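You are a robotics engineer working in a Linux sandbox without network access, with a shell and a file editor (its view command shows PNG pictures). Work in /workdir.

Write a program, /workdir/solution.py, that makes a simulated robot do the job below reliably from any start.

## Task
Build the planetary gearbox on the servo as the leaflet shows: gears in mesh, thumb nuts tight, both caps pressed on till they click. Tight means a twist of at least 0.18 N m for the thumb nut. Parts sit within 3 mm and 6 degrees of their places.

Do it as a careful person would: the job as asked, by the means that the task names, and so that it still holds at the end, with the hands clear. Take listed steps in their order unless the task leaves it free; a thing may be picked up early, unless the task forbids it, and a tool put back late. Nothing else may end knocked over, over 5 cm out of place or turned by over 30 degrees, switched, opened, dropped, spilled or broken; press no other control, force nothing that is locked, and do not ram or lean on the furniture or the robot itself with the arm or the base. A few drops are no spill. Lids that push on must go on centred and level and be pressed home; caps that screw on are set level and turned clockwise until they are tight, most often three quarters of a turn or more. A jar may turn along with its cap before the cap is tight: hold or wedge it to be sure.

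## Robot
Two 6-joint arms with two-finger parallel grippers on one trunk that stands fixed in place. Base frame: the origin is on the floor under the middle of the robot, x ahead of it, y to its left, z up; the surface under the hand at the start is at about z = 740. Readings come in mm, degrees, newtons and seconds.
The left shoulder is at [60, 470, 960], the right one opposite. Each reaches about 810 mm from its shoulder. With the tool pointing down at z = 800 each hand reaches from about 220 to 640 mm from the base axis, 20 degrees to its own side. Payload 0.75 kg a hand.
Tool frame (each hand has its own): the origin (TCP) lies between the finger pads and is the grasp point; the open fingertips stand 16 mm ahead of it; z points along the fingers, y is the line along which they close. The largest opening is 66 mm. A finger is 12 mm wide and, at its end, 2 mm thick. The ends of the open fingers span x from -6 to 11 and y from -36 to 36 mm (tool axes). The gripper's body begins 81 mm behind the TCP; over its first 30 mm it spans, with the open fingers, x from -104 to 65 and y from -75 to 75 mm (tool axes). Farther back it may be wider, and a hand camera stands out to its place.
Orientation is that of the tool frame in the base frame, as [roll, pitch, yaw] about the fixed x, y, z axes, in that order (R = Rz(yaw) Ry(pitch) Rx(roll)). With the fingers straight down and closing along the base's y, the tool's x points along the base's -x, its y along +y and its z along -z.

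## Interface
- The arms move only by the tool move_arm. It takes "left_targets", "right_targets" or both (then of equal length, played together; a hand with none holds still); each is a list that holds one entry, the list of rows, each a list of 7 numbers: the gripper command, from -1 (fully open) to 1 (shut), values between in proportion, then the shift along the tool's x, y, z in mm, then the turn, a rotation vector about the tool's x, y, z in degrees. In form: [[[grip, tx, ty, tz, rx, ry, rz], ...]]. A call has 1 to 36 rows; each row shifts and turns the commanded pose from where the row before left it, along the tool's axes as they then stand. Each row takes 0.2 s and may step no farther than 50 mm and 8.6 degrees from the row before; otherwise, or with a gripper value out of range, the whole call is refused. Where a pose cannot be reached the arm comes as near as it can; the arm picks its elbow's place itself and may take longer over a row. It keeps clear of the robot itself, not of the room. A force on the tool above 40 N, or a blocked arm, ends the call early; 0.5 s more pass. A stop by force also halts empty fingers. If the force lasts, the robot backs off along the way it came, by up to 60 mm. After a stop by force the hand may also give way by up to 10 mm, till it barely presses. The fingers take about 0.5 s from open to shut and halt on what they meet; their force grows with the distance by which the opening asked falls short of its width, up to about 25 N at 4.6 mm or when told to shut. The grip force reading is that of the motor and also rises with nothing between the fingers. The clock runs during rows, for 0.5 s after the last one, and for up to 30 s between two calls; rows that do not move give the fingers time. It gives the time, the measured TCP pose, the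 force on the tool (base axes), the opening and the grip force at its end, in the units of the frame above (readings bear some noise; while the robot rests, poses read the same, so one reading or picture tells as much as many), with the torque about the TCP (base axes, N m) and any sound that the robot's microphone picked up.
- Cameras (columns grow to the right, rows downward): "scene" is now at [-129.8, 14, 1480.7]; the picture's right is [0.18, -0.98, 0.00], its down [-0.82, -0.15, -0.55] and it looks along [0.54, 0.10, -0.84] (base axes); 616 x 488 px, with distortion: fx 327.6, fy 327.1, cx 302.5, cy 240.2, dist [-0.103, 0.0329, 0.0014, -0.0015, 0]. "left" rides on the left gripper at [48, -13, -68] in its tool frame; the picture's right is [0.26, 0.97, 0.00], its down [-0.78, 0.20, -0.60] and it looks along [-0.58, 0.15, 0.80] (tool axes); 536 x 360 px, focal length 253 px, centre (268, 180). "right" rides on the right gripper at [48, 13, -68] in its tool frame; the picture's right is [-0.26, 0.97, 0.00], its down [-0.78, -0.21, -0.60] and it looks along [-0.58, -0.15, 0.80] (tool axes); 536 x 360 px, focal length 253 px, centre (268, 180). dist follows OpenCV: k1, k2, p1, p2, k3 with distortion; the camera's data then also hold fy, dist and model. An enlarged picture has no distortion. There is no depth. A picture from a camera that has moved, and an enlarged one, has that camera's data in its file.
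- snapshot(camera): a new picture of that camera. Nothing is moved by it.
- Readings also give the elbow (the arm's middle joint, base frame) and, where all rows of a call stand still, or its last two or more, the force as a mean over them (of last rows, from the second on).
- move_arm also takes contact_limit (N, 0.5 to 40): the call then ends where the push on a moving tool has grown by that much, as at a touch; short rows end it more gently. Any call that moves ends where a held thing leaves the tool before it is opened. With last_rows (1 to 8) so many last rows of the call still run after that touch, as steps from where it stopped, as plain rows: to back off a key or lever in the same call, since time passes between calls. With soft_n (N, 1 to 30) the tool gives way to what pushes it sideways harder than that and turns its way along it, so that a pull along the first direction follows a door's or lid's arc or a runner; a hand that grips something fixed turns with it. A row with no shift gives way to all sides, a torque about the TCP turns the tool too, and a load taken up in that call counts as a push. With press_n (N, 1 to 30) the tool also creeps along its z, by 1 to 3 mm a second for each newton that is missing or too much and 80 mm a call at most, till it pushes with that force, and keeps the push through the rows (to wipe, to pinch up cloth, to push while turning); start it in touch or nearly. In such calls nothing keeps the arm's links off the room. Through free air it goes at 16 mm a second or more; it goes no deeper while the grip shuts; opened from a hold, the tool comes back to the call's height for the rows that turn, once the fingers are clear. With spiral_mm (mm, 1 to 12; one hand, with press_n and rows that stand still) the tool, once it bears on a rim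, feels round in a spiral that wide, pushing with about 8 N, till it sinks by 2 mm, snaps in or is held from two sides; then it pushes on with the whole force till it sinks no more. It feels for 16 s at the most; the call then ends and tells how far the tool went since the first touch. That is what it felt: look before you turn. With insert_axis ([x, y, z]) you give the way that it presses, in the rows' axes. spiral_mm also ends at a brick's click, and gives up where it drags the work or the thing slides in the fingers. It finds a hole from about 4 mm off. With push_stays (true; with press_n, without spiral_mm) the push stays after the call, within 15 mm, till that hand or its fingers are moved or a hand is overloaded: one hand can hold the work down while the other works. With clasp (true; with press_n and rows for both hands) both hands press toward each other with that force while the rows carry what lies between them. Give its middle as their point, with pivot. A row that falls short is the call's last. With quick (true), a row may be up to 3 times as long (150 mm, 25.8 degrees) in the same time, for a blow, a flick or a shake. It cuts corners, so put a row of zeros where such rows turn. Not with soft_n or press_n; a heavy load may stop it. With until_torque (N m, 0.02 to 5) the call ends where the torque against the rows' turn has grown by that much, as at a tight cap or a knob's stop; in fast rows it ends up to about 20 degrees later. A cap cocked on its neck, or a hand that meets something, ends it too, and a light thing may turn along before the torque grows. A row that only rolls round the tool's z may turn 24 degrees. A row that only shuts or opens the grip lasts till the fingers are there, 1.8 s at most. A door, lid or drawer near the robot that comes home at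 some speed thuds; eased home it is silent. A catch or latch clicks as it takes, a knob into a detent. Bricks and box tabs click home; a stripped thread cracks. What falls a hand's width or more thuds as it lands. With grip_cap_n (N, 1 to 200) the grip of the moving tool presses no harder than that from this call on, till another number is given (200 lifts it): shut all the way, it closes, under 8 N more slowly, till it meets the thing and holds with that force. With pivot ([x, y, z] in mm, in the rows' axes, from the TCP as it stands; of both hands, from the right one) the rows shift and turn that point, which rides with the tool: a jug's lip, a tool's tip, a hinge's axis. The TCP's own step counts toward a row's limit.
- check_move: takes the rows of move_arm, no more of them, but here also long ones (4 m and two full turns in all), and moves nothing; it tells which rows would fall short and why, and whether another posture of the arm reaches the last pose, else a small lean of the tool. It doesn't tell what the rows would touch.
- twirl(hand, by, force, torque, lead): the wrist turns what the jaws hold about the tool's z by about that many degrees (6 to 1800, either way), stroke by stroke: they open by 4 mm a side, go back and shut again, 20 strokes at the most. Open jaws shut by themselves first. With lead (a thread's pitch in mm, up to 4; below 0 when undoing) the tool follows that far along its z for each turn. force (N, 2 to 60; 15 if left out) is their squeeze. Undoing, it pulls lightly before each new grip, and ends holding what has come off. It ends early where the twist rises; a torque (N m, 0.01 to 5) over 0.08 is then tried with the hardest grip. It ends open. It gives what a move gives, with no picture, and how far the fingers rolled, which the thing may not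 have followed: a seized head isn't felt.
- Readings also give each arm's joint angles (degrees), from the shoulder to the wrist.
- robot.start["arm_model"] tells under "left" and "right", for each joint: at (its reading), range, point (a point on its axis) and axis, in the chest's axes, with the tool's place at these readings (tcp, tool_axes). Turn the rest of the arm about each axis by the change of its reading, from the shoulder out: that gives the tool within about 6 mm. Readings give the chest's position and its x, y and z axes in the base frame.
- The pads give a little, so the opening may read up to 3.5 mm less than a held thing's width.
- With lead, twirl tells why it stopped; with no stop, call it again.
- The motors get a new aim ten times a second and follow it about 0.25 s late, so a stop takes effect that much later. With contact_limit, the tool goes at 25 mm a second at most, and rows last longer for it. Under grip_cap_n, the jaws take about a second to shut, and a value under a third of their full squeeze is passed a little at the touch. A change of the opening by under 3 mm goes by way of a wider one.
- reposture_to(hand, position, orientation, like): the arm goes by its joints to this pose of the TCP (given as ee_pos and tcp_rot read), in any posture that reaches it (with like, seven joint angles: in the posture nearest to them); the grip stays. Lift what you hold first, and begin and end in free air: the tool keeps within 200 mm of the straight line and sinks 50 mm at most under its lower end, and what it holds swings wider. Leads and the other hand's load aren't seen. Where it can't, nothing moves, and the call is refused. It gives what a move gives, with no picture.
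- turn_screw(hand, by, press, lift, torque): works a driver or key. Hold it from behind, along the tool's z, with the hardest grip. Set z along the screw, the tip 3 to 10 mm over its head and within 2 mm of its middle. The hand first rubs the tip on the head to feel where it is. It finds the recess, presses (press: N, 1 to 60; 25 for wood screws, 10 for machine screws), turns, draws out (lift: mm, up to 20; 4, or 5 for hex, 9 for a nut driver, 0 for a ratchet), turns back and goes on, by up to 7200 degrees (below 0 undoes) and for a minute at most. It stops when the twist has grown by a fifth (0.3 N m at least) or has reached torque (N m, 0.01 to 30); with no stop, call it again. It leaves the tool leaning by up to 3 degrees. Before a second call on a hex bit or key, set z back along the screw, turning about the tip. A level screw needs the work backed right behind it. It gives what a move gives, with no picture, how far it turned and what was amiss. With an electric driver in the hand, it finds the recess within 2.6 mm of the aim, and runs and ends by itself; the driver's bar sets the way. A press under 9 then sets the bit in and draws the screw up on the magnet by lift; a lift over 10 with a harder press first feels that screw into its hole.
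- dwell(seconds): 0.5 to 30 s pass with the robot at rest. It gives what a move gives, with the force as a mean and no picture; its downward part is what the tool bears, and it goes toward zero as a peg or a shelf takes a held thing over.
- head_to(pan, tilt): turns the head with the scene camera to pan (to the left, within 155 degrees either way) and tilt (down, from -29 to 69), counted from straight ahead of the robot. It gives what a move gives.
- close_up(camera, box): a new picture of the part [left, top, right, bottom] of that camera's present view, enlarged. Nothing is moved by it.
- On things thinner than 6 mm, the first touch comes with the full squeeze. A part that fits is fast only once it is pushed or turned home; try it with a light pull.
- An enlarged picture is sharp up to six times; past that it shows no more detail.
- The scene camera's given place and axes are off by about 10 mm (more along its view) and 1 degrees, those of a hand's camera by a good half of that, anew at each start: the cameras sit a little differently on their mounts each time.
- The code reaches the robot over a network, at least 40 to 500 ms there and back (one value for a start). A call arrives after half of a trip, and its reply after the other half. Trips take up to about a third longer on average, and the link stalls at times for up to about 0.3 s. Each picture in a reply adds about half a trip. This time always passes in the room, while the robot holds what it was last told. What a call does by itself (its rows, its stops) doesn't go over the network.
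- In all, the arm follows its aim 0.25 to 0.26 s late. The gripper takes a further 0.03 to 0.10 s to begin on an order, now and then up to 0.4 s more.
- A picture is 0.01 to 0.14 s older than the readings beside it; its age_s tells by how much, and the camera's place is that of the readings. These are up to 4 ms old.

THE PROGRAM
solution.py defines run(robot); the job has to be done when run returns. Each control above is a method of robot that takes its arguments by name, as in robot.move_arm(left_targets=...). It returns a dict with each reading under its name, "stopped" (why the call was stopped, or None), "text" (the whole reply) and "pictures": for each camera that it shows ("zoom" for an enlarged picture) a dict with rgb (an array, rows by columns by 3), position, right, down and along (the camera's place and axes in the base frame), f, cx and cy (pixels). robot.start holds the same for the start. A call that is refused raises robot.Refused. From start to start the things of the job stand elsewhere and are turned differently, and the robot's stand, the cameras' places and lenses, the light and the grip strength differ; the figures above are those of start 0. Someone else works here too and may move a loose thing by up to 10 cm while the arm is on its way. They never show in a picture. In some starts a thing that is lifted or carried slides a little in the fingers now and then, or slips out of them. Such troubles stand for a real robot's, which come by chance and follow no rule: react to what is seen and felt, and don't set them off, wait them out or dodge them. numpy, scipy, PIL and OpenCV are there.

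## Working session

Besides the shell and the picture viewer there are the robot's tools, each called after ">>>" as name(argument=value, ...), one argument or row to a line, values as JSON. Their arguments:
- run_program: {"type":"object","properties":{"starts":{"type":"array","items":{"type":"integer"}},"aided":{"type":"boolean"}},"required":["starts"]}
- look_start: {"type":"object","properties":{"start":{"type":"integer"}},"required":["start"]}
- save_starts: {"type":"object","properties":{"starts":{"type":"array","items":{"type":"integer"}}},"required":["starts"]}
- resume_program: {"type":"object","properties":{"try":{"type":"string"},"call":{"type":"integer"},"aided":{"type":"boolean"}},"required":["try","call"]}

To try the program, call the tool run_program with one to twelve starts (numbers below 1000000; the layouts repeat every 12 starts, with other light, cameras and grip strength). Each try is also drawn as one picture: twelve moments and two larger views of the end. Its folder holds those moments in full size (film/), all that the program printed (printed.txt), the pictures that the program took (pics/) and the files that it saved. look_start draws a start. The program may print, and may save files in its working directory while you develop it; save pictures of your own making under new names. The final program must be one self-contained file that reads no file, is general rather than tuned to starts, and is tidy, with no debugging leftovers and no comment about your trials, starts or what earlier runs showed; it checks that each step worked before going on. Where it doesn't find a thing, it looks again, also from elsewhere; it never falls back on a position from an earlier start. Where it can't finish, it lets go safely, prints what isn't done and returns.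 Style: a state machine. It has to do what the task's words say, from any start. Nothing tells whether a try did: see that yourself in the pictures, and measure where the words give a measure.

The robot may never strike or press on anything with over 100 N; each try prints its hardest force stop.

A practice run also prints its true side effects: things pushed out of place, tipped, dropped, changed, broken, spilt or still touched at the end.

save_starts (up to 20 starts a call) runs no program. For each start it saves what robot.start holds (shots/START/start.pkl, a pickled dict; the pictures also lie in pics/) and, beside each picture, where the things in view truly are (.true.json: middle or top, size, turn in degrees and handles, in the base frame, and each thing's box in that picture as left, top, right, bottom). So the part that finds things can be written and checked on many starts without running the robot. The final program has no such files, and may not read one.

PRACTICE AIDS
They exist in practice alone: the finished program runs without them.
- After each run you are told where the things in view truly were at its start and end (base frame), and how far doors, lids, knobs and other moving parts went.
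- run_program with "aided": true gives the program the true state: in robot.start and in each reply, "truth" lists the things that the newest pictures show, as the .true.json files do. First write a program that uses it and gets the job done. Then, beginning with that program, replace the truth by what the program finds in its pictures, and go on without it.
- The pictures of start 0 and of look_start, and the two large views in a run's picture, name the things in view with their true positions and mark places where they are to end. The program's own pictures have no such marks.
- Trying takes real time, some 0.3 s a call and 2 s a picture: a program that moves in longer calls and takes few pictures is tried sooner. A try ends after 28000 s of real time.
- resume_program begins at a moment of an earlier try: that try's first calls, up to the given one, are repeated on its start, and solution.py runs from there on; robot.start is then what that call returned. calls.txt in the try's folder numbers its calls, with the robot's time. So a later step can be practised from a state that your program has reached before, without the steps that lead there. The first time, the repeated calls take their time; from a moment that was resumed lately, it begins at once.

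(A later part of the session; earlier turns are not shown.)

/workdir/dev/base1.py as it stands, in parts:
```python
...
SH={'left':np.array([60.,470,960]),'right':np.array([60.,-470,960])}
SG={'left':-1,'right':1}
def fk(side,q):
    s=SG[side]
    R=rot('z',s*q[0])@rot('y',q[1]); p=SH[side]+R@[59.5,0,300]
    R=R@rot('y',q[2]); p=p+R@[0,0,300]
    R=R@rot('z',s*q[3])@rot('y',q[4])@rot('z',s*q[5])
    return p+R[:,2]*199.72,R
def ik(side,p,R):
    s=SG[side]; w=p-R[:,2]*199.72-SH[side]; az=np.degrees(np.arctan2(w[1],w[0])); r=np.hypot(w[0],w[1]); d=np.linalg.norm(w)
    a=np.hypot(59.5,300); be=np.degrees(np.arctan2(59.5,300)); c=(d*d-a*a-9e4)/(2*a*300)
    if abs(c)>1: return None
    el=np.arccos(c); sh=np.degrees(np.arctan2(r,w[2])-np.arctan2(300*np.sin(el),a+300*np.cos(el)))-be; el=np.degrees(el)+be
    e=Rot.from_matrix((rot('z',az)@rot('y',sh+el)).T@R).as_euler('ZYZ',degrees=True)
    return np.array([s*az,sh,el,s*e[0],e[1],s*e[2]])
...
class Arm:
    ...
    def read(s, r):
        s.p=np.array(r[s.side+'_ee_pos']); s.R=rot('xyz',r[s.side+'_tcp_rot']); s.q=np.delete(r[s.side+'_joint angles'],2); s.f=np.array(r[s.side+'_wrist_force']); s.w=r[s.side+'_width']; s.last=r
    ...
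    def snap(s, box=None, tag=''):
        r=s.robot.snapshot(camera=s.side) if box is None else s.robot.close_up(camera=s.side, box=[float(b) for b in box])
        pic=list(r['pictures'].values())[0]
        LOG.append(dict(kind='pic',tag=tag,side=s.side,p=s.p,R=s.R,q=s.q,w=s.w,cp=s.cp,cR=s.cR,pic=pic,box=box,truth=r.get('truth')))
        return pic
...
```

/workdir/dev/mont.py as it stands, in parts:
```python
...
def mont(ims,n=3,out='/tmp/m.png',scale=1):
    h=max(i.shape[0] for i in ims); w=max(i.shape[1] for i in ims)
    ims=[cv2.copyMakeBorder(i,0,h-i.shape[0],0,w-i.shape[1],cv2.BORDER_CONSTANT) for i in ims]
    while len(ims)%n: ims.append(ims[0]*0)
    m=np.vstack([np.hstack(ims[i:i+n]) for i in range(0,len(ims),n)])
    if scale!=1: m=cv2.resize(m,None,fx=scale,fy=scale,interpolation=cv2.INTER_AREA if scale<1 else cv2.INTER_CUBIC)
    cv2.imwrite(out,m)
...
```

```bash
cd /workdir/dev
cat > vis.py <<'EOF'
def rot(axis, degrees):
    return Rotation.from_euler(axis, degrees, degrees=True).as_matrix()


def rotvec(matrix):
    return np.degrees(Rotation.from_matrix(matrix).as_rotvec())


def frame(position=(0, 0, 0), axes=np.eye(3)):
    pose = np.eye(4)
    pose[:3, :3], pose[:3, 3] = axes, position
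    return pose


def nudge(step):
    """Pose of a small motion: shift in mm, then rotation vector in degrees."""
    return frame(step[:3], cv2.Rodrigues(np.radians(np.asarray(step[3:6], float)))[0])


def gap(a, b):
    """The small motion that leads from pose a to pose b, in a's axes."""
    step = inv(a) @ b
    return np.r_[step[:3, 3], rotvec(step[:3, :3])]


def place(pose, points):
    return np.asarray(points, float) @ pose[:3, :3].T + pose[:3, 3]


class Shape:
    """Upright bodies of revolution, given as (x, y, profile).

    A profile runs upward round the outside. Its rows hold radius, height and the weights of three
    kinds of edge: the rim as an outline, the rim as a crease, and the flank that starts there.
    """

    def __init__(self, bodies, blockers=(), spacing=0.8):
        self.bodies = [(np.array([x, y, 0.0]), np.array(profile, float)) for x, y, profile in bodies]
        self.solids = [(x, y, min(a[0], b[0]), a[1], b[1]) for x, y, profile in bodies
                       for a, b in zip(profile, profile[1:]) if b[1] > a[1] + 0.5 and min(a[0], b[0]) > 0.5]
        self.solids += list(blockers)
        self.spacing = spacing

    def edges(self, eye):
        """Points, tangents and weights of the edges that an eye at this place sees."""
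        found = []
        for centre, profile in self.bodies:
            found += self._lathe(centre, profile, eye - centre)
        points, tangents, weights = (np.concatenate(part) for part in zip(*found))
        keep = weights > 0
        keep[keep] = ~hidden(points[keep], eye, self.solids)
        return points[keep], tangents[keep], weights[keep]

    def _lathe(self, centre, profile, eye):
        runs = np.diff(profile[:, :2], axis=0)
        normals = runs[:, ::-1] * [1, -1] / np.linalg.norm(runs, axis=1)[:, None]
        for k, (r, z, outline, crease, flank) in enumerate(profile[:-1]):
            if k and (outline or crease):
                count = int(np.clip(2 * np.pi * r / self.spacing, 24, 240))
                angle = np.arange(count) * 2 * np.pi / count
                cos, sin = np.cos(angle), np.sin(angle)
                out, up = eye[0] * cos + eye[1] * sin - r, eye[2] - z
                before, after = (n[0] * out + n[1] * up > 0 for n in normals[k - 1:k + 1])
                convex = runs[k - 1, 0] * runs[k, 1] > runs[k - 1, 1] * runs[k, 0]
                yield (centre + np.c_[r * cos, r * sin, np.full(count, z)], np.c_[-sin, cos, 0 * sin],
                       np.where(before & after, crease, outline * convex * (before ^ after)))
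            if flank:
                grazing = (r - normals[k, 1] * (eye[2] - z) / normals[k, 0]) / np.hypot(*eye[:2])
                length = np.linalg.norm(runs[k])
                share = np.linspace(0, 1, int(length / self.spacing) + 4)[1:-1, None]
                for side in (-1, 1) if abs(grazing) < 1 else ():
                    angle = np.arctan2(eye[1], eye[0]) + side * np.arccos(grazing)
                    spread = np.array([[np.cos(angle), np.sin(angle), 0], [0, 0, 1]])
                    yield (centre + (profile[k, :2] + share * runs[k]) @ spread,
                           np.tile(runs[k] @ spread / length, (len(share), 1)), np.full(len(share), flank))


def hidden(points, eye, solids, skin=0.25):
    """Which points lie behind one of the upright cylinders (x, y, radius, bottom, top)."""
    if not len(solids):
        return np.zeros(len(points), bool)
    x, y, radius, bottom, top = np.array(solids, float).T[:, :, None]
    ray = eye - points
    dx, dy = points[:, 0] - x, points[:, 1] - y
    a = ray[:, 0] ** 2 + ray[:, 1] ** 2
    b = dx * ray[:, 0] + dy * ray[:, 1]
    root = b * b - a * (dx * dx + dy * dy - (radius - skin) ** 2)
    half = np.sqrt(np.maximum(root, 0))
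    low, high = (bottom + skin - points[:, 2]) / ray[:, 2], (top - skin - points[:, 2]) / ray[:, 2]
    enter = np.maximum(np.maximum((-b - half) / a, np.minimum(low, high)), 0)
    leave = np.minimum((-b + half) / a, np.maximum(low, high))
    return ((root > 0) & (leave > enter)).any(axis=0)


class View:
    """A picture without distortion, with what is needed to find edges in it."""

    def __init__(self, picture):
        self.rgb = picture["rgb"]
        self.f = picture["f"]
        self.centre = np.array([picture["cx"], picture["cy"]])
        self.size = np.array(self.rgb.shape[1::-1])
        self.tone = np.log(cv2.GaussianBlur(self.rgb.astype(np.float32), (0, 0), 0.8) + 18)
        self.free = np.ones(self.rgb.shape[:2], np.uint8)
        self._slopes = None

    def project(self, points):
        return points[:, :2] / points[:, 2:] * self.f + self.centre

    def blank(self, points, margin=3):
        """Leaves out the convex patch that these points (camera axes) cover."""
        hull = cv2.convexHull(np.clip(self.project(points), -9000, 9000).astype(np.int32))
        cv2.fillConvexPoly(self.free, hull, 0)
        cv2.polylines(self.free, [hull], True, 0, 2 * int(margin) + 1)

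    def usable(self, pixels):
        inside = ((pixels > 2) & (pixels < self.size - 3)).all(axis=1)
        u, v = np.clip(pixels, 0, self.size - 1).astype(int).T
        return inside & (self.free[v, u] > 0)

    def trace(self, shape, pose):
        """The shape's edges at a pose: model points, pixels, normals in the picture, weights."""
        points, tangents, weights = shape.edges(inv(pose)[:3, 3])
        pixels = self.project(place(pose, points))
        along = self.project(place(pose, points + 0.01 * tangents)) - pixels
        normals = along[:, ::-1] * [1, -1] / np.linalg.norm(along, axis=1)[:, None]
        return points, pixels, normals, weights

    def steps(self, pixels, normals, reach):
        """Places and strengths (0 to 1) of the colour steps along each normal."""
        offsets = np.arange(-reach - 1.5, reach + 1.6, 0.5)
        line = pixels[:, None] + offsets[:, None] * normals[:, None]
        across = 1.5 * normals[:, None, ::-1] * [1, -1]
        tone = sum(cv2.remap(self.tone, (line + k * across).astype(np.float32), None, cv2.INTER_LINEAR,
                             borderMode=cv2.BORDER_REPLICATE) for k in (-1, 0, 1)) / 3
        slope = np.linalg.norm(tone[:, 4:] - tone[:, :-4], axis=2) / 2
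        left, mid, right = slope[:, :-2], slope[:, 1:-1], slope[:, 2:]
        peak = (mid >= left) & (mid > right)
        where = offsets[3:-3] + 0.25 * (left - right) / np.where(peak, left - 2 * mid + right, -1)
        return where, peak * mid ** 2 / (mid ** 2 + EDGE_SLOPE ** 2)

    def slopes(self):
        """Edge strength at half size for eight directions of the normal."""
        if self._slopes is None:
            small = cv2.resize(self.tone, None, fx=0.5, fy=0.5, interpolation=cv2.INTER_AREA)
            gx, gy = (cv2.Sobel(small, cv2.CV_32F, *order, scale=1 / 16) for order in ((1, 0), (0, 1)))
            xx, xy, yy = ((a * b).sum(axis=2) for a, b in ((gx, gx), (gx, gy), (gy, gy)))
            power = xx + yy
            strength = power / (power + EDGE_SLOPE ** 2) * self.free[::2, ::2]
            maps = []
            for angle in np.arange(8) * np.pi / 8:
                c, s = np.cos(angle), np.sin(angle)
                share = (c * c * xx + 2 * c * s * xy + s * s * yy) / (power + 1e-9)
                maps.append(cv2.GaussianBlur((strength * share ** 4).astype(np.float32), (0, 0), 1.0))
            self._slopes = np.array(maps)
        return self._slopes

    def slide(self, pixels, normals, weights, reach):
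        """Edge score of an outline for every shift of up to `reach` pixels, in steps of two."""
        half = int(reach / 2) + 1
        maps = np.pad(self.slopes(), ((0, 0), (2 * half, 2 * half), (2 * half, 2 * half)))
        bins = np.round(np.arctan2(normals[:, 1], normals[:, 0]) * 8 / np.pi).astype(int) % 8
        corners = np.round((pixels - 0.5) / 2).astype(int) + half
        score = np.zeros((2 * half + 1, 2 * half + 1), np.float32)
        limit = np.array(maps.shape[:0:-1]) - 2 * half - 1
        for k in np.flatnonzero(((corners >= 0) & (corners <= limit)).all(axis=1)):
            u, v = corners[k]
            score += weights[k] * maps[bins[k], v:v + 2 * half + 1, u:u + 2 * half + 1]
        return score / weights.sum(), half


def pixel_jacobian(view, pose, points):
    """How the pixels of model points move with a small motion of the model: (points, 2, 6)."""
    seen = place(pose, points)
    lens = np.zeros((len(points), 2, 3))
    lens[:, 0, 0] = lens[:, 1, 1] = 1
    lens[:, :, 2] = -seen[:, :2] / seen[:, 2:]
    shift = lens * (view.f / seen[:, 2])[:, None, None] @ pose[:3, :3]
    return np.concatenate([shift, np.radians(np.cross(points[:, None], shift))], axis=2)


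class Fit:
    """A model's pose in the camera's axes, how well the picture supports it, and how surely."""

    def __init__(self, pose, score, share, info):
        self.pose, self.score, self.share, self.info = pose, score, share, info


def refine(views, shape, pose, prior, spread, widths=(4, 3, 2, 1.5, 1, 1)):
    """Draws a model onto the edges near it. `spread` is the doubt about the prior pose."""
    spread = np.asarray(spread, float)
    stiffness = np.diag(spread ** -2.0) if spread.ndim == 1 else inv(spread)
    fit = Fit(pose, 0.0, 0.0, np.zeros((6, 6)))
    for width in widths:
        rows, offsets, strengths, weights, total = [], [], [], [], 0
        for view in views:
            points, pixels, normals, weight = view.trace(shape, pose)
            keep = view.usable(pixels)
            total += weight.sum()
            if keep.any():
                where, strength = view.steps(pixels[keep], normals[keep], int(2.5 * width + 1))
                rows.append(np.einsum("ni,nij->nj", normals[keep], pixel_jacobian(view, pose, points[keep])))
                offsets.append(where), strengths.append(strength), weights.append(weight[keep])
        if not rows:
            return fit
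        rows, offsets, strengths, weights = map(np.concatenate, (rows, offsets, strengths, weights))
        step, pull = np.zeros(6), stiffness @ gap(pose, prior)
        for _ in range(4):
            miss = offsets - (rows @ step)[:, None]
            odds = strengths * np.exp(-0.5 * (miss / width) ** 2)
            trust = weights / (odds.sum(axis=1) + 0.15) / (EDGE_NOISE * width) ** 2
            info = (rows.T * (trust * odds.sum(axis=1))) @ rows
            step = np.linalg.solve(info + stiffness, rows.T @ (trust * (odds * offsets).sum(axis=1)) + pull)
        pose = pose @ nudge(step)
        fit = Fit(pose, weights @ odds.max(axis=1) / weights.sum(), weights.sum() / total, info)
    return fit


def search(view, shape, poses, spread, reach, keep=3):
    """Finds a model up to `reach` mm across the view from one of the poses. Best fit first."""
    spread = np.asarray(spread, float)
    stiffness = np.diag(spread ** -2.0) if spread.ndim == 1 else inv(spread)
    leads = []
    for pose in poses:
        points, pixels, normals, weights = view.trace(shape, pose)
        pick = slice(None, None, max(1, len(points) // 250))
        score, half = view.slide(pixels[pick], normals[pick], weights[pick], reach * view.f / pose[2, 3])
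        peaks = np.argwhere(score == cv2.dilate(score, np.ones((5, 5))))
        for v, u in peaks[np.argsort(-score[tuple(peaks.T)])[:keep]]:
            leads.append((score[v, u], pose, 2.0 * (np.array([u, v]) - half), points[pick]))
    fits = []
    for _, prior, shift, points in sorted(leads, key=lambda lead: -lead[0])[:keep]:
        pose, goal = prior, view.project(place(prior, points)) + shift
        for _ in range(2):
            rows = pixel_jacobian(view, pose, points).reshape(-1, 6) / np.sqrt(len(points))
            miss = (goal - view.project(place(pose, points))).ravel() / np.sqrt(len(points))
            pose = pose @ nudge(np.linalg.solve(rows.T @ rows + stiffness, rows.T @ miss + stiffness @ gap(pose, prior)))
        fits.append(refine([view], shape, pose, prior, spread))
    return sorted(fits, key=lambda fit: -fit.score * fit.share)
EOF
cat > t_servo.py <<'EOF'
import sys; exec(open('/workdir/dev/base1.py').read()); from mont import *
from numpy.linalg import inv
Rotation=Rot; EDGE_SLOPE=0.04; EDGE_NOISE=3
exec(open('/workdir/dev/vis.py').read())
def pin(r,z0,z1): return [(r+5,z0,0,0,0),(r,z0,0,.5,1),(r,z1-1.3,1,0,0),(r-1.3,z1,1,0,0),(0,z1,0,0,0)]
def servo(yaw=0,car=0):
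    B=[(0,0,[(0,38.1,0,0,0),(74,38.1,1,0,0),(73.65,44,1,1,0),(0,44,0,0,0)]),(0,0,[(60,44,0,0,0),(47.1,44,0,.5,0),(47.1,46,1,1,0),(45.1,48,1,0,0),(0,48,0,0,0)]),(0,0,pin(4,49.3,90))]
    B+=[(30*np.cos(a),30*np.sin(a),pin(4,48,72)) for a in np.radians(car+np.array([0,120,240]))]
    B+=[(64.1*np.cos(a),64.1*np.sin(a),pin(2.95,44,86)) for a in np.radians(yaw+np.array([60,180,300]))]
    return Shape(B,spacing=1.2)
def given(pic):
    u,_,vt=np.linalg.svd(np.array([pic['right'],pic['down'],pic['along']]).T); return frame(pic['position'],u@vt)
def show(view,shape,pose,im=None,col=(255,0,255),sc=1):
    if im is None: im=cv2.resize(np.ascontiguousarray(view.rgb[:,:,::-1]),None,fx=sc,fy=sc,interpolation=cv2.INTER_CUBIC)
    px=view.trace(shape,pose)[1]
    for u in ((px[view.usable(px)]+.5)*sc-.5).round().astype(int): im[u[1],u[0]]=col
    return im
if __name__=='__main__':
  out={}; ims=[]; S=servo()
  for st in (0,5,9):
    L=[e for e in pickle.load(open(f'/workdir/runs/005_start{st}/log.pkl','rb')) if e['kind']=='pic']; out[st]=[]; t0=time.time()
    for e in L:
        v=View(e['pic']); G=given(e['pic']); T0=inv(G)@frame([540,120,749])
        poses=[]
        for s in (.96,1,1.04):
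          for yw in (-3,0,3):
            T=T0@nudge([0,0,0,0,0,yw]); T[:3,3]*=s; poses.append(T)
        f=search(v,S,poses,[30,30,30,5,5,5],45)[0]
        f=refine([v],S,f.pose,f.pose,[30,30,30,5,5,5],(6,4,3,2,1.5,1,1,1))
        C=frame([540,120,749])@inv(f.pose); out[st].append((e['p'],e['R'],C,f.score,ik('left',e['cp'],e['cR']),f.info,G))
        ims.append(lab(show(v,S,f.pose)[:,:,::-1],round(f.score,2)))
    print(st,np.array([o[3] for o in out[st]]),time.time()-t0)
  pickle.dump(out,open('/tmp/cal.pkl','wb')); mont(ims[::5],4,scale=.6)
EOF
python3 t_servo.py
```

```text
0 [0.81 0.76 0.81 0.72 0.7  0.82 0.8  0.79 0.84 0.84 0.68 0.68 0.8  0.72 0.75 0.77 0.84 0.86 0.84 0.72 0.78 0.77 0.83 0.73 0.79 0.81] 6.988070011138916
5 [0.86 0.78 0.86 0.76 0.73 0.87 0.82 0.84 0.85 0.87 0.7  0.68 0.85 0.73 0.79 0.78 0.83 0.87 0.88 0.7  0.8  0.85 0.83 0.76 0.79 0.84] 7.0196146965026855
9 [0.82 0.77 0.81 0.69 0.69 0.84 0.78 0.79 0.82 0.85 0.68 0.63 0.82 0.7  0.76 0.77 0.83 0.84 0.84 0.68 0.82 0.79 0.81 0.73 0.78 0.77] 7.1141135692596436
```

View /tmp/m.png

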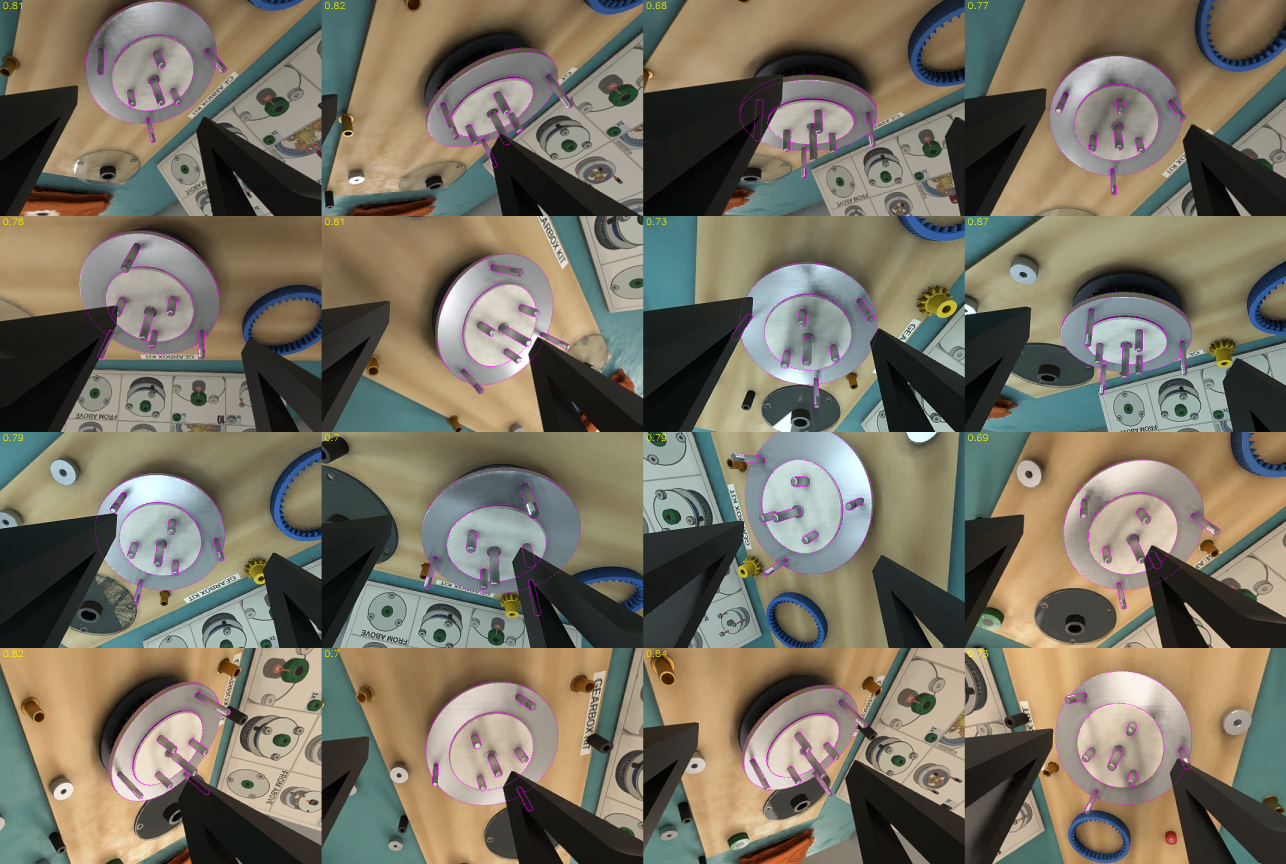

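```bash
cd /workdir/dev; cat > t_kin.py <<'EOF'
from t_servo import *
from scipy.optimize import least_squares
D=pickle.load(open('/tmp/cal.pkl','rb'))
def axes(side,q):
    s=SG[side]; out=[]; R=np.eye(3); p=SH[side].copy()
    for j,(ax,off) in enumerate((('z',0),('y',[59.5,0,300]),('y',[0,0,300]),('z',0),('y',0),('z',[0,0,199.72]))):
        out.append((p.copy(),R[:,'xyz'.index(ax)]*(s if ax=='z' else 1))); R=R@rot(ax,q[j]*(s if ax=='z' else 1))
        if off: p=p+R@off
    return out,p,R
def torque(side,q):
    A,p,R=axes(side,q); m=[(1,(A[1][0]+A[2][0])/2,1),(.8,(A[2][0]+A[3][0])/2,2),(1,p-R[:,2]*120,5)]
    return np.array([sum(mm*np.cross(c-A[j][0],[0,0,-9.81e-3])@A[j][1] for mm,c,k in m if k>=j) for j in range(6)])
for st,d in D.items():
    Q=np.array([ik('left',o[0],o[1]) for o in d]); TQ=np.array([torque('left',q) for q in Q]); M0=inv(frame(d[0][0],d[0][1]))@d[0][6]
    E=np.array([o[4] for o in d])-Q
    for name,F in (('offs',lambda x,i:0),('sag',lambda x,i:x[:6]*TQ[i]),('sag+sign',lambda x,i:x[:6]*TQ[i]+x[6:12]*np.tanh(TQ[i]/.02)),('sag+e',lambda x,i:x[:6]*TQ[i]+x[6:12]*E[i]),('sag+gain',lambda x,i:x[:6]*TQ[i]+x[6:12]*(Q[i]-Q.mean(0))/57)):
        def res(x):
            r=[]
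            for i,o in enumerate(d):
                T=frame(*fk('left',Q[i]+x[:6]+F(x[12:],i)))@M0@nudge(x[6:12]); g=inv(frame([540,120,790]))
                e=g@T@inv(o[2])@inv(g); r.append(np.r_[e[:3,3],rotvec(e[:3,:3])*3])
            return np.r_[np.concatenate(r),x*.05]
        s=least_squares(res,np.zeros(24),loss='soft_l1'); r=s.fun[:-24].reshape(-1,6)/[1,1,1,3,3,3]
        print(st,name,'rms',r.std(0),'off',s.x[:6],'mnt',s.x[6:12],'\n      ',s.x[12:18],s.x[18:])
EOF
python3 t_kin.py
```

```text
0 offs rms [0.79 0.59 1.06 0.21 0.17 0.1 ] off [ 1.64  1.41 -1.67 -4.88  1.53  0.38] mnt [ 0.34  1.22 -3.93  0.46  0.68 -0.36] 
       [0. 0. 0. 0. 0. 0.] [0. 0. 0. 0. 0. 0.]
0 sag rms [0.73 0.48 0.49 0.24 0.14 0.08] off [ 1.56  3.23 -2.45 -4.82  1.33  0.44] mnt [ 0.14  4.05 -8.48  0.34  0.68 -0.2 ] 
       [-0.   -0.13  0.15  5.67 -1.39  0.  ] [0. 0. 0. 0. 0. 0.]
0 sag+sign rms [0.72 0.49 0.49 0.24 0.14 0.08] off [ 1.56  1.61 -1.2  -4.81  1.34  0.43] mnt [ 0.12  4.06 -8.47  0.34  0.68 -0.2 ] 
       [ 0.   -0.13  0.14  0.01 -1.45  0.  ] [-0.    1.62 -1.21  0.2   0.01  0.  ]
0 sag+e rms [0.54 0.41 0.51 0.22 0.11 0.08] off [ 1.55  3.25 -2.23 -4.82  1.22  0.47] mnt [ 0.04  4.17 -8.59  0.35  0.64 -0.18] 
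       [ 0.   -0.13  0.11  3.78 -1.29 -0.  ] [0.02 0.01 0.08 0.03 0.21 0.03]
0 sag+gain rms [0.64 0.51 0.49 0.22 0.13 0.07] off [ 1.58  1.67 -2.09 -4.82  1.38  0.42] mnt [ 0.17  3.05 -7.33  0.37  0.67 -0.23] 
       [-0.    0.05  0.03  3.33 -0.51  0.  ] [-0.39 -0.66  0.29 -0.62  0.43  0.02]
5 offs rms [0.35 0.3  0.54 0.2  0.16 0.08] off [ 0.7   0.74 -1.02 -1.98  0.95  0.63] mnt [-1.05 -1.32  2.33  0.31 -0.36  0.1 ] 
       [0. 0. 0. 0. 0. 0.] [0. 0. 0. 0. 0. 0.]
5 sag rms [0.31 0.28 0.36 0.21 0.13 0.08] off [ 0.68  1.89 -1.53 -1.96  0.8   0.65] mnt [-1.14  0.69 -0.85  0.24 -0.35  0.15] 
       [ 0.   -0.08  0.1  -1.73 -1.02  0.  ] [0. 0. 0. 0. 0. 0.]
5 sag+sign rms [0.3  0.28 0.36 0.21 0.13 0.08] off [ 0.68  0.95 -0.74 -1.97  0.81  0.65] mnt [-1.14  0.71 -0.88  0.24 -0.35  0.16] 
       [-0.   -0.08  0.09 -0.03 -1.11 -0.  ] [-0.    0.95 -0.74 -0.05  0.02  0.  ]
5 sag+e rms [0.26 0.18 0.34 0.2  0.14 0.07] off [ 0.68  1.92 -1.5  -1.97  0.79  0.67] mnt [-1.18  0.76 -0.92  0.24 -0.36  0.17] 
       [-0.   -0.08  0.1   0.98 -0.98  0.  ] [ 0.07 -0.    0.04 -0.04  0.15  0.03]
5 sag+gain rms [0.29 0.33 0.34 0.2  0.12 0.07] off [ 0.69  1.25 -1.33 -1.97  0.74  0.63] mnt [-1.09  0.    0.05  0.26 -0.34  0.13] 
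       [ 0.   -0.01  0.03  0.4   0.06 -0.  ] [-0.11 -0.05  0.27  2.31  0.55  0.03]
9 offs rms [0.53 0.55 0.63 0.26 0.15 0.12] off [ 0.33  0.1  -0.17 -0.55 -0.23 -1.07] mnt [ 0.42  2.66 -4.69  0.26 -0.44  0.54] 
       [0. 0. 0. 0. 0. 0.] [0. 0. 0. 0. 0. 0.]
9 sag rms [0.48 0.49 0.59 0.23 0.13 0.12] off [ 0.32  0.14 -0.63 -0.53 -0.3  -1.08] mnt [ 0.42  3.13 -5.16  0.28 -0.45  0.54] 
       [ 0.   -0.    0.13 18.09 -0.33  0.  ] [0. 0. 0. 0. 0. 0.]
9 sag+sign rms [0.48 0.48 0.59 0.23 0.13 0.12] off [ 0.32  0.07 -0.32 -0.53 -0.29 -1.08] mnt [ 0.41  3.12 -5.13  0.27 -0.45  0.55] 
       [ 0.   -0.    0.14  0.01 -0.28 -0.  ] [-0.    0.07 -0.32  0.54 -0.01  0.  ]
9 sag+e rms [0.4  0.37 0.51 0.21 0.12 0.11] off [ 0.31  0.2  -0.67 -0.54 -0.34 -1.07] mnt [ 0.39  3.31 -5.27  0.28 -0.47  0.55] 
       [-0.   -0.    0.16  1.11 -0.38 -0.  ] [0.07 0.02 0.1  0.3  0.11 0.15]
9 sag+gain rms [0.5  0.41 0.57 0.21 0.12 0.11] off [ 0.32 -0.9   1.1  -0.54 -0.72 -1.1 ] mnt [ 0.47  3.38 -5.26  0.31 -0.46  0.52] 
       [ 0.    0.13 -0.28  7.63  1.29 -0.  ] [ 0.16 -0.85 -0.11 -8.44  0.66  0.08]
```

```bash
cd /workdir/dev
cat > t_fing.py <<'EOF'
from t_servo import *
from scipy.optimize import least_squares
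from scipy.sparse import lil_matrix
groups=[]
for st in range(12):
    s=pickle.load(open(f'/workdir/shots/{st}/start.pkl','rb'))
    for side in ('left','right'):
        pics=[(s['pictures'][side],s[side+'_width'])]
        if st in (0,5,9): pics+=[(e['pic'],e['w']) for e in pickle.load(open(f'/workdir/runs/004_start{st}/log.pkl','rb')) if e['tag'].startswith('fing') and e['side']==side and e['w']>20]
        groups.append((side,[(View(p),w) for p,w in pics]))
print([w for v,w in groups[0][1]])
def mount(side):
    s=1 if side=='left' else -1; al=np.array([-.5766,.1527*s,.8027]); al/=np.linalg.norm(al); r=np.array([.256*s,.9667,0]); r-=al*(al@r); r/=np.linalg.norm(r)
    return frame([47.7,-12.5*s,-68],np.c_[r,np.cross(al,r),al])
def lines(g,w):
    x0,x1,kb,kb2,kc,kc2,th,dh,zt=g; out=[]
    for s in (-1,1):
        h=w/2+dh
        out+=[((-x0,s*h,zt),(x1,s*h,zt)),((x1,s*h,zt),(x1+kb*45,s*(h+kb2*45),zt-45)),((-x0,s*(h+th),zt),(-x0-kc*25,s*(h+th+kc2*25),zt-25))]
    out=np.array(out); u=np.linspace(.06,.94,25)[None,:,None]
    return (out[:,:1]*(1-u)+out[:,1:]*u).reshape(-1,3),np.repeat(out[:,1]-out[:,0],25,0)
g=np.array([6,6,.25,0,0,.5,2,0,16.]); nG=len(g)
def dark(v): return cv2.GaussianBlur(v.rgb.max(2).astype('f4'),(0,0),.7)
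# coarse start: tip corners from the dark mask
def cam(i,x): return inv(mount(groups[i][0])@nudge(x[nG+6*i:nG+6*i+6]))
x=np.r_[g,np.zeros(6*len(groups))]
for sig in (30,20,12,8,5,3,2,1.5,1,1):
    data=[]
    for i,(side,vs) in enumerate(groups):
        for v,w in vs:
            T=cam(i,x); P,Tn=lines(x[:nG],w); px=v.project(place(T,P)); t=v.project(place(T,P+.001*Tn))-px; n=t[:,::-1]*[1,-1]/np.linalg.norm(t,axis=1)[:,None]
            n*=np.repeat([-1,-1,1,1,1,-1],25)[:,None]*-1
            sc=v.f/253.3; R=int(2.2*sig*sc+2); o=np.arange(-R,R+.1,.5); ln=(px[:,None]+o[:,None]*n[:,None]).astype('f4')
            pr=cv2.remap(dark(v),ln,None,cv2.INTER_LINEAR,borderMode=cv2.BORDER_REPLICATE)
            if sig==30 and i==0 and w>65 and sc<1.1: print((pr[:,-10:].mean(1)-pr[:,:10].mean(1)).reshape(6,-1).mean(1))
            gr=np.zeros_like(pr); gr[:,2:-2]=(pr[:,4:]-pr[:,:-4])*(np.roll(pr,3,1)[:,2:-2]<75)
            sco=np.clip(gr,0,None)**.3*(gr>15)*np.exp(-.5*(o/sig/sc)**2); k=sco.argmax(1).clip(4,len(o)-5); ii=np.arange(len(k))
            win=k[:,None]+np.arange(-4,5); gw=np.clip(gr[ii[:,None],win],0,None)**2+1e-9; d=(gw*o[win]).sum(1)/gw.sum(1)
            ok=v.usable(px)&(sco.max(1)>0); data.append((i,v,w,px+d[:,None]*n,n,ok))
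    def res(x):
        r=[((v.project(place(cam(i,x),lines(x[:nG],w)[0]))-e)*n).sum(1)*ok for i,v,w,e,n,ok in data]
        return np.r_[np.concatenate(r),(x[nG:].reshape(-1,6)/[4,4,4,.6,.6,.6]).ravel()*1.,(x[:nG]-g)/[2,2,1,.02,1,1,2,1,.01]]
    sp=lil_matrix((len(res(x)),len(x))); sp[:,:nG]=1
    for k,dd in enumerate(data): sp[k*150:k*150+150,nG+6*dd[0]:nG+6*dd[0]+6]=1
    for k in range(len(x)-nG): sp[len(data)*150+k,nG+k]=1
    s=least_squares(res,x,jac_sparsity=sp,loss='soft_l1',f_scale=max(sig/3,.5),max_nfev=12,x_scale='jac',tr_options=dict(atol=1e-10,btol=1e-10,maxiter=2000)); x=s.x
r=s.fun[:len(data)*150].reshape(len(data),6,25); print('g',x[:nG].round(3),'med',np.median(np.abs(r[r!=0]))); print(np.median(r[[d[5].sum()>0 and groups[d[0]][0]=='left' for d in data]],axis=0)[:,::3])
M=x[nG:].reshape(-1,6); print(M[::2].mean(0),M[1::2].mean(0),M.std(0)); print(M[[0,10,18]])
ims=[]
for k in (0,1,3,8):
    i,v,w,e,n,ok=data[k]; im=np.ascontiguousarray(v.rgb[:,:,::-1])
    for u in v.project(place(cam(i,x),lines(x[:nG],w)[0])).round().astype(int): cv2.circle(im,tuple(map(int,u)),1,(255,0,255),-1)
    ims.append(im)
mont(ims,2)
EOF
time python3 t_fing.py
```

```text
[66.0, 66.0, 66.0, 46.0, 25.9, 25.9, 65.9, 65.9]
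[-101.41  -17.51  -19.38 -133.25  -71.83   31.81]
[ -99.72   81.41   66.06 -151.58  -25.01  -13.62]
[-101.57   84.51   65.31 -154.36  -25.93  -13.76]
g [-28.68  16.49  -0.26   0.09   0.19   0.01   7.76  -0.01  16.  ] med 0.3267786104116354
[[ 0.    0.    0.    0.    0.    0.    0.    0.    0.  ]
 [ 0.    0.    0.01  0.    0.    0.    0.    0.    0.  ]
 [ 0.    0.    0.59  0.    0.    0.    0.    0.    0.  ]
 [ 0.    0.37 -0.18 -0.3  -0.08 -0.03  0.    0.04  0.02]
 [ 0.05  0.    0.    0.    0.    0.    0.    0.    0.  ]
 [ 0.    0.    0.    0.    0.    0.    0.    0.    0.  ]]
[-14.85  18.99  -8.71  16.99   7.69   7.88] [ 1.33  6.11 -6.23 12.6  -3.76 -3.06] [18.63 37.56 24.74 14.43  8.74  9.95]
[[  7.3  -23.26 -13.46  -4.41  -0.99  -0.62]
 [  4.9  -24.36  -8.6   -4.61  -1.38  -0.95]
 [-61.47 173.16 -98.74  36.69   4.6   39.64]]
real	0m21.449s
user	0m33.321s
sys	0m0.556s
```

View /tmp/m.png

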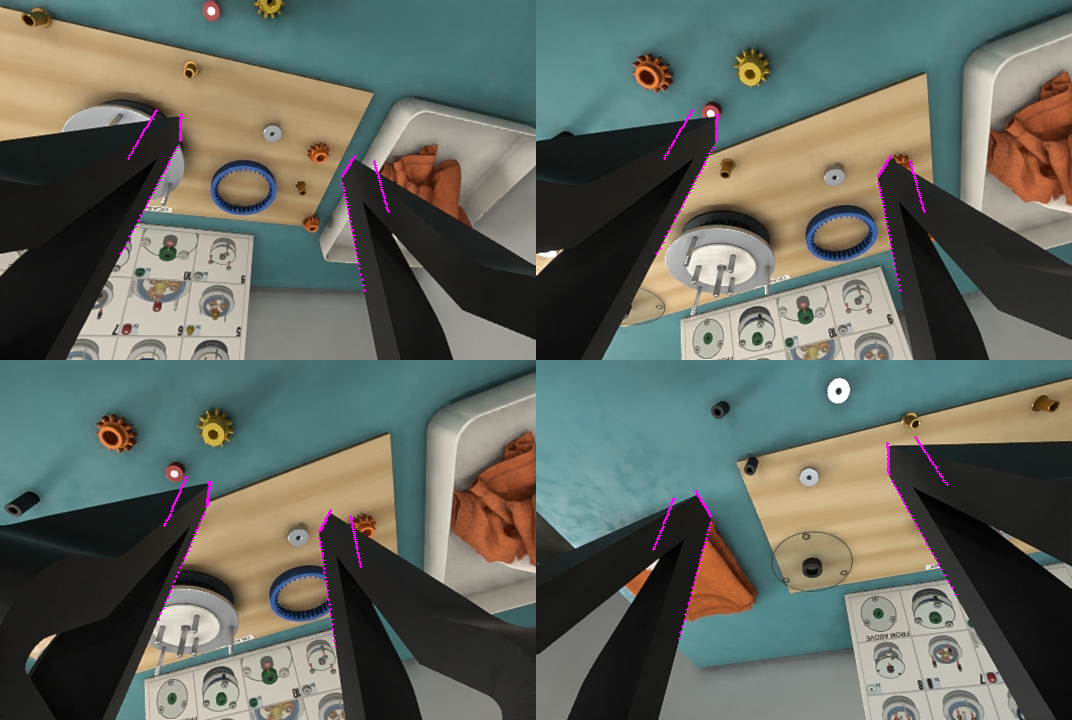

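```bash
cd /workdir/dev; cat > /tmp/t.py <<'EOF'
import sys; sys.path.insert(0,'/workdir/dev')
src=open('/workdir/dev/t_fing.py').read()
exec(src.split("def dark(v)")[0])
# polygon corners of the dark regions
for gi in (0,1,10,18):
  for v,w in groups[gi][1]:
    if v.f>300: continue
    m=(cv2.GaussianBlur(v.rgb.max(2),(0,0),.7)<62).astype('u1'); m=cv2.morphologyEx(m,cv2.MORPH_OPEN,np.ones((3,3)))
    cs=sorted(cv2.findContours(m,cv2.RETR_EXTERNAL,cv2.CHAIN_APPROX_NONE)[0],key=cv2.contourArea)[-2:]
    print(gi,w,[[tuple(p) for p in cv2.approxPolyDP(c,2,True)[:,0].tolist() if p[1]<300 or 30<p[0]<500][:9] for c in cs])
    print('   nominal',v.project(place(inv(mount(groups[gi][0])),[[-6,-w/2,16],[6,-w/2,16],[-6,w/2,16],[6,w/2,16]])).round().ravel())
    if gi: break
EOF
python3 /tmp/t.py
```

```text
[66.0, 66.0, 66.0, 46.0, 25.9, 25.9, 65.9, 65.9]
0 66.0 [[(351, 160), (342, 180), (378, 359), (451, 359), (441, 327), (391, 236), (392, 232), (463, 309), (535, 266)], [(179, 118), (169, 118), (147, 102), (118, 99), (108, 103), (119, 103), (139, 109), (154, 117), (154, 120)]]
   nominal [179. 146. 181. 117. 341. 182. 354. 158.]
0 66.0 [[(351, 161), (343, 182), (367, 309), (363, 313), (369, 315), (379, 359), (452, 359), (436, 316), (392, 233)], [(178, 118), (49, 135), (37, 135), (28, 131), (13, 140), (0, 142), (0, 252), (26, 247), (28, 249)]]
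   nominal [179. 146. 181. 117. 341. 182. 354. 158.]
0 46.0 [[(275, 220), (277, 223), (293, 212), (325, 213), (329, 235), (325, 243), (304, 251), (293, 251), (283, 247)], [(207, 124), (0, 166), (114, 359), (173, 224), (208, 228), (233, 242), (230, 228), (220, 219), (194, 209)]]
   nominal [205. 152. 209. 124. 318. 177. 330. 153.]
0 25.9 [[(304, 149), (297, 166), (300, 205), (285, 212), (276, 221), (293, 212), (301, 215), (303, 249), (280, 249)], [(235, 130), (70, 180), (53, 181), (19, 173), (0, 172), (156, 359), (179, 292), (184, 287), (191, 268)]]
   nominal [231. 158. 237. 131. 295. 172. 305. 147.]
0 65.9 [[(351, 161), (343, 182), (367, 312), (378, 356), (381, 357), (379, 359), (452, 359), (442, 329), (392, 233)], [(178, 118), (39, 136), (27, 132), (17, 139), (0, 142), (0, 252), (25, 247), (28, 249), (0, 276)]]
   nominal [179. 146. 181. 117. 341. 182. 354. 158.]
1 66.0 [[(162, 136), (41, 189), (36, 188), (8, 160), (5, 160), (6, 164), (0, 168), (0, 202), (3, 203)], [(354, 87), (354, 115), (490, 359), (535, 229), (455, 167), (465, 169), (535, 204), (535, 82)]]
   nominal [195. 182. 182. 158. 357. 146. 355. 117.]
10 65.9 [[(365, 162), (354, 180), (377, 289), (386, 288), (386, 294), (390, 299), (393, 299), (396, 305), (401, 303)], [(220, 145), (205, 134), (185, 131), (183, 117), (98, 128), (92, 127), (95, 120), (88, 119), (77, 131)]]
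   nominal [179. 146. 181. 117. 341. 182. 354. 158.]
18 65.7 [[(356, 151), (346, 172), (387, 359), (462, 359), (447, 316), (411, 248), (394, 222), (395, 219), (468, 292)], [(184, 111), (132, 115), (125, 110), (101, 106), (94, 107), (94, 110), (113, 116), (107, 119), (0, 131)]]
   nominal [179. 146. 181. 117. 340. 182. 353. 158.]
```

```bash
cd /workdir/dev; python3 - <<'EOF'
s=open('t_fing.py').read()
s=s.replace("out+=[((-x0,s*h,zt),(x1,s*h,zt)),((x1,s*h,zt),(x1+kb*45,s*(h+kb2*45),zt-45)),((-x0,s*(h+th),zt),(-x0-kc*25,s*(h+th+kc2*25),zt-25))]",
"out+=[((-x0,s*h,zt),(x1,s*h,zt)),((-x0,s*h,zt),(-x0-kb*45,s*(h+kb2*45),zt-45)),((x1,s*(h+th),zt),(x1+kc*25,s*(h+th+kc2*25),zt-25))]")
s=s.replace("n*=np.repeat([-1,-1,1,1,1,-1],25)[:,None]*-1","n*=np.repeat([1,-1,1,-1,1,-1],25)[:,None]*SGN")
s=s.replace("g=np.array([6,6,.25,0,0,.5,2,0,16.])","SGN=-1;g=np.array([6,6,.1,0,.3,.35,2,0,16.])").replace("(30,20,12,8,5,3,2,1.5,1,1)","(30,15,10,8,5,3,2,1.5,1,1)").replace("[2,2,1,.02,1,1,2,1,.01]","[.3,.3,.2,.02,.2,.2,.5,.3,.01]")
open('t_fing.py','w').write(s)
EOF
time python3 t_fing.py
```

```text
[66.0, 66.0, 66.0, 46.0, 25.9, 25.9, 65.9, 65.9]
[101.41 114.24 123.94 133.25  54.05  62.23]
[ 99.72 106.82  21.34 151.58  78.08  54.25]
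[101.57 109.22  23.14 154.36  79.48  56.3 ]
g [ 3.83  5.95  0.35  0.1   0.2   0.43  1.97 -0.04 16.  ] med 0.16851709136578538
[[ 0.01  0.    0.03  0.01  0.07  0.15  0.17  0.23  0.28]
 [ 0.03  0.13  0.13  0.14  0.11  0.    0.09  0.06  0.  ]
 [-0.06 -0.04 -0.07 -0.07 -0.03 -0.01  0.   -0.03  0.  ]
 [ 0.05 -0.05 -0.09 -0.   -0.06 -0.04 -0.05 -0.03 -0.02]
 [ 0.13  0.13  0.1  -0.01  0.    0.05  0.    0.    0.  ]
 [ 0.15  0.13  0.15  0.08  0.1   0.02  0.    0.    0.  ]]
[-2.08 -0.09  0.56 -0.08  0.03 -0.07] [ 1.32  3.2   1.75 -0.1  -0.13 -0.04] [3.07 3.67 7.26 0.34 0.34 0.33]
[[ 0.1   0.44 -1.01  0.25  0.13  0.04]
 [-2.26 -1.15  3.82 -0.04 -0.23 -0.32]
 [-0.74  3.14 -1.65  0.15 -0.49  0.41]]
real	0m24.729s
user	0m28.410s
sys	0m0.414s
```

```bash
cd /workdir/dev; cat >> t_fing.py <<'EOF'
print(np.c_[M,[np.mean([(np.abs(r[k])[r[k]!=0]<.7).sum()/150 for k,d in enumerate(data) if d[0]==i]) for i in range(24)]])
ims=[]
for k,d in enumerate(data):
  i,v,w,e,n,ok=d
  if v.f>300 and i in (10,11):
    im=cv2.resize(np.ascontiguousarray((v.rgb[:,:,::-1]/255.)**.5*255).astype('u1'),None,fx=1.5,fy=1.5)
    for u in ((v.project(place(cam(i,x),lines(x[:nG],w)[0]))+.5)*1.5-.5).round().astype(int): cv2.circle(im,tuple(map(int,u)),1,(255,0,255),-1)
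    ims.append(im[60:420])
mont([ims[0],ims[1],ims[3],ims[4]],2)
EOF
python3 t_fing.py | tail -24
```

```text
[[  0.1    0.44  -1.01   0.25   0.13   0.04   0.86]
 [  4.14   7.78   8.44   0.13   0.13  -0.21   0.88]
 [ -1.    -0.02  13.8   -0.58   0.41  -0.52   0.99]
 [  5.14   3.58   1.59  -0.42  -0.63  -0.16   0.99]
 [ -1.62  -4.92   5.05  -0.27  -0.03   0.01   1.  ]
 [  3.01   5.23  12.37  -0.37  -0.35   0.41   0.96]
 [ -2.54   4.96   4.16  -0.43  -0.02  -0.37   1.  ]
 [ -1.65  -0.82 -11.66  -0.04   0.43   0.25   0.99]
 [ -0.62   1.12 -12.68   0.1   -0.48  -0.12   0.97]
 [  1.39  -1.28  -8.8    0.18   0.2   -0.28   0.85]
 [ -2.26  -1.15   3.82  -0.04  -0.23  -0.32   0.86]
 [  6.69   7.96  -7.05  -0.06  -0.05   0.44   0.9 ]
 [ -2.37   0.81  -0.17  -0.37   0.2    0.06   0.97]
 [ -1.37   6.52  14.05  -0.14  -0.2    0.55   0.99]
 [ -3.98  -0.05  -5.61  -0.14   0.44  -0.15   0.98]
 [ -1.49   1.82   0.35   0.05  -0.56   0.01   0.93]
 [ -5.66  -6.53  -1.36   0.84  -0.19  -0.     0.97]
 [ -1.84  -2.69  -2.56   0.08  -0.51  -0.43   0.97]
 [ -0.74   3.14  -1.65   0.15  -0.49   0.41   0.86]
 [  3.57   3.01   3.7    0.48  -0.2   -0.86   0.77]
 [ -0.23  -2.54   7.64  -0.2    0.25   0.24   0.96]
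 [  2.28   4.32   6.01  -0.61  -0.3    0.02   0.97]
 [ -4.05   3.71  -5.23  -0.31   0.36  -0.11   0.87]
 [ -3.98   2.95   4.63  -0.48   0.46  -0.17   0.99]]
```

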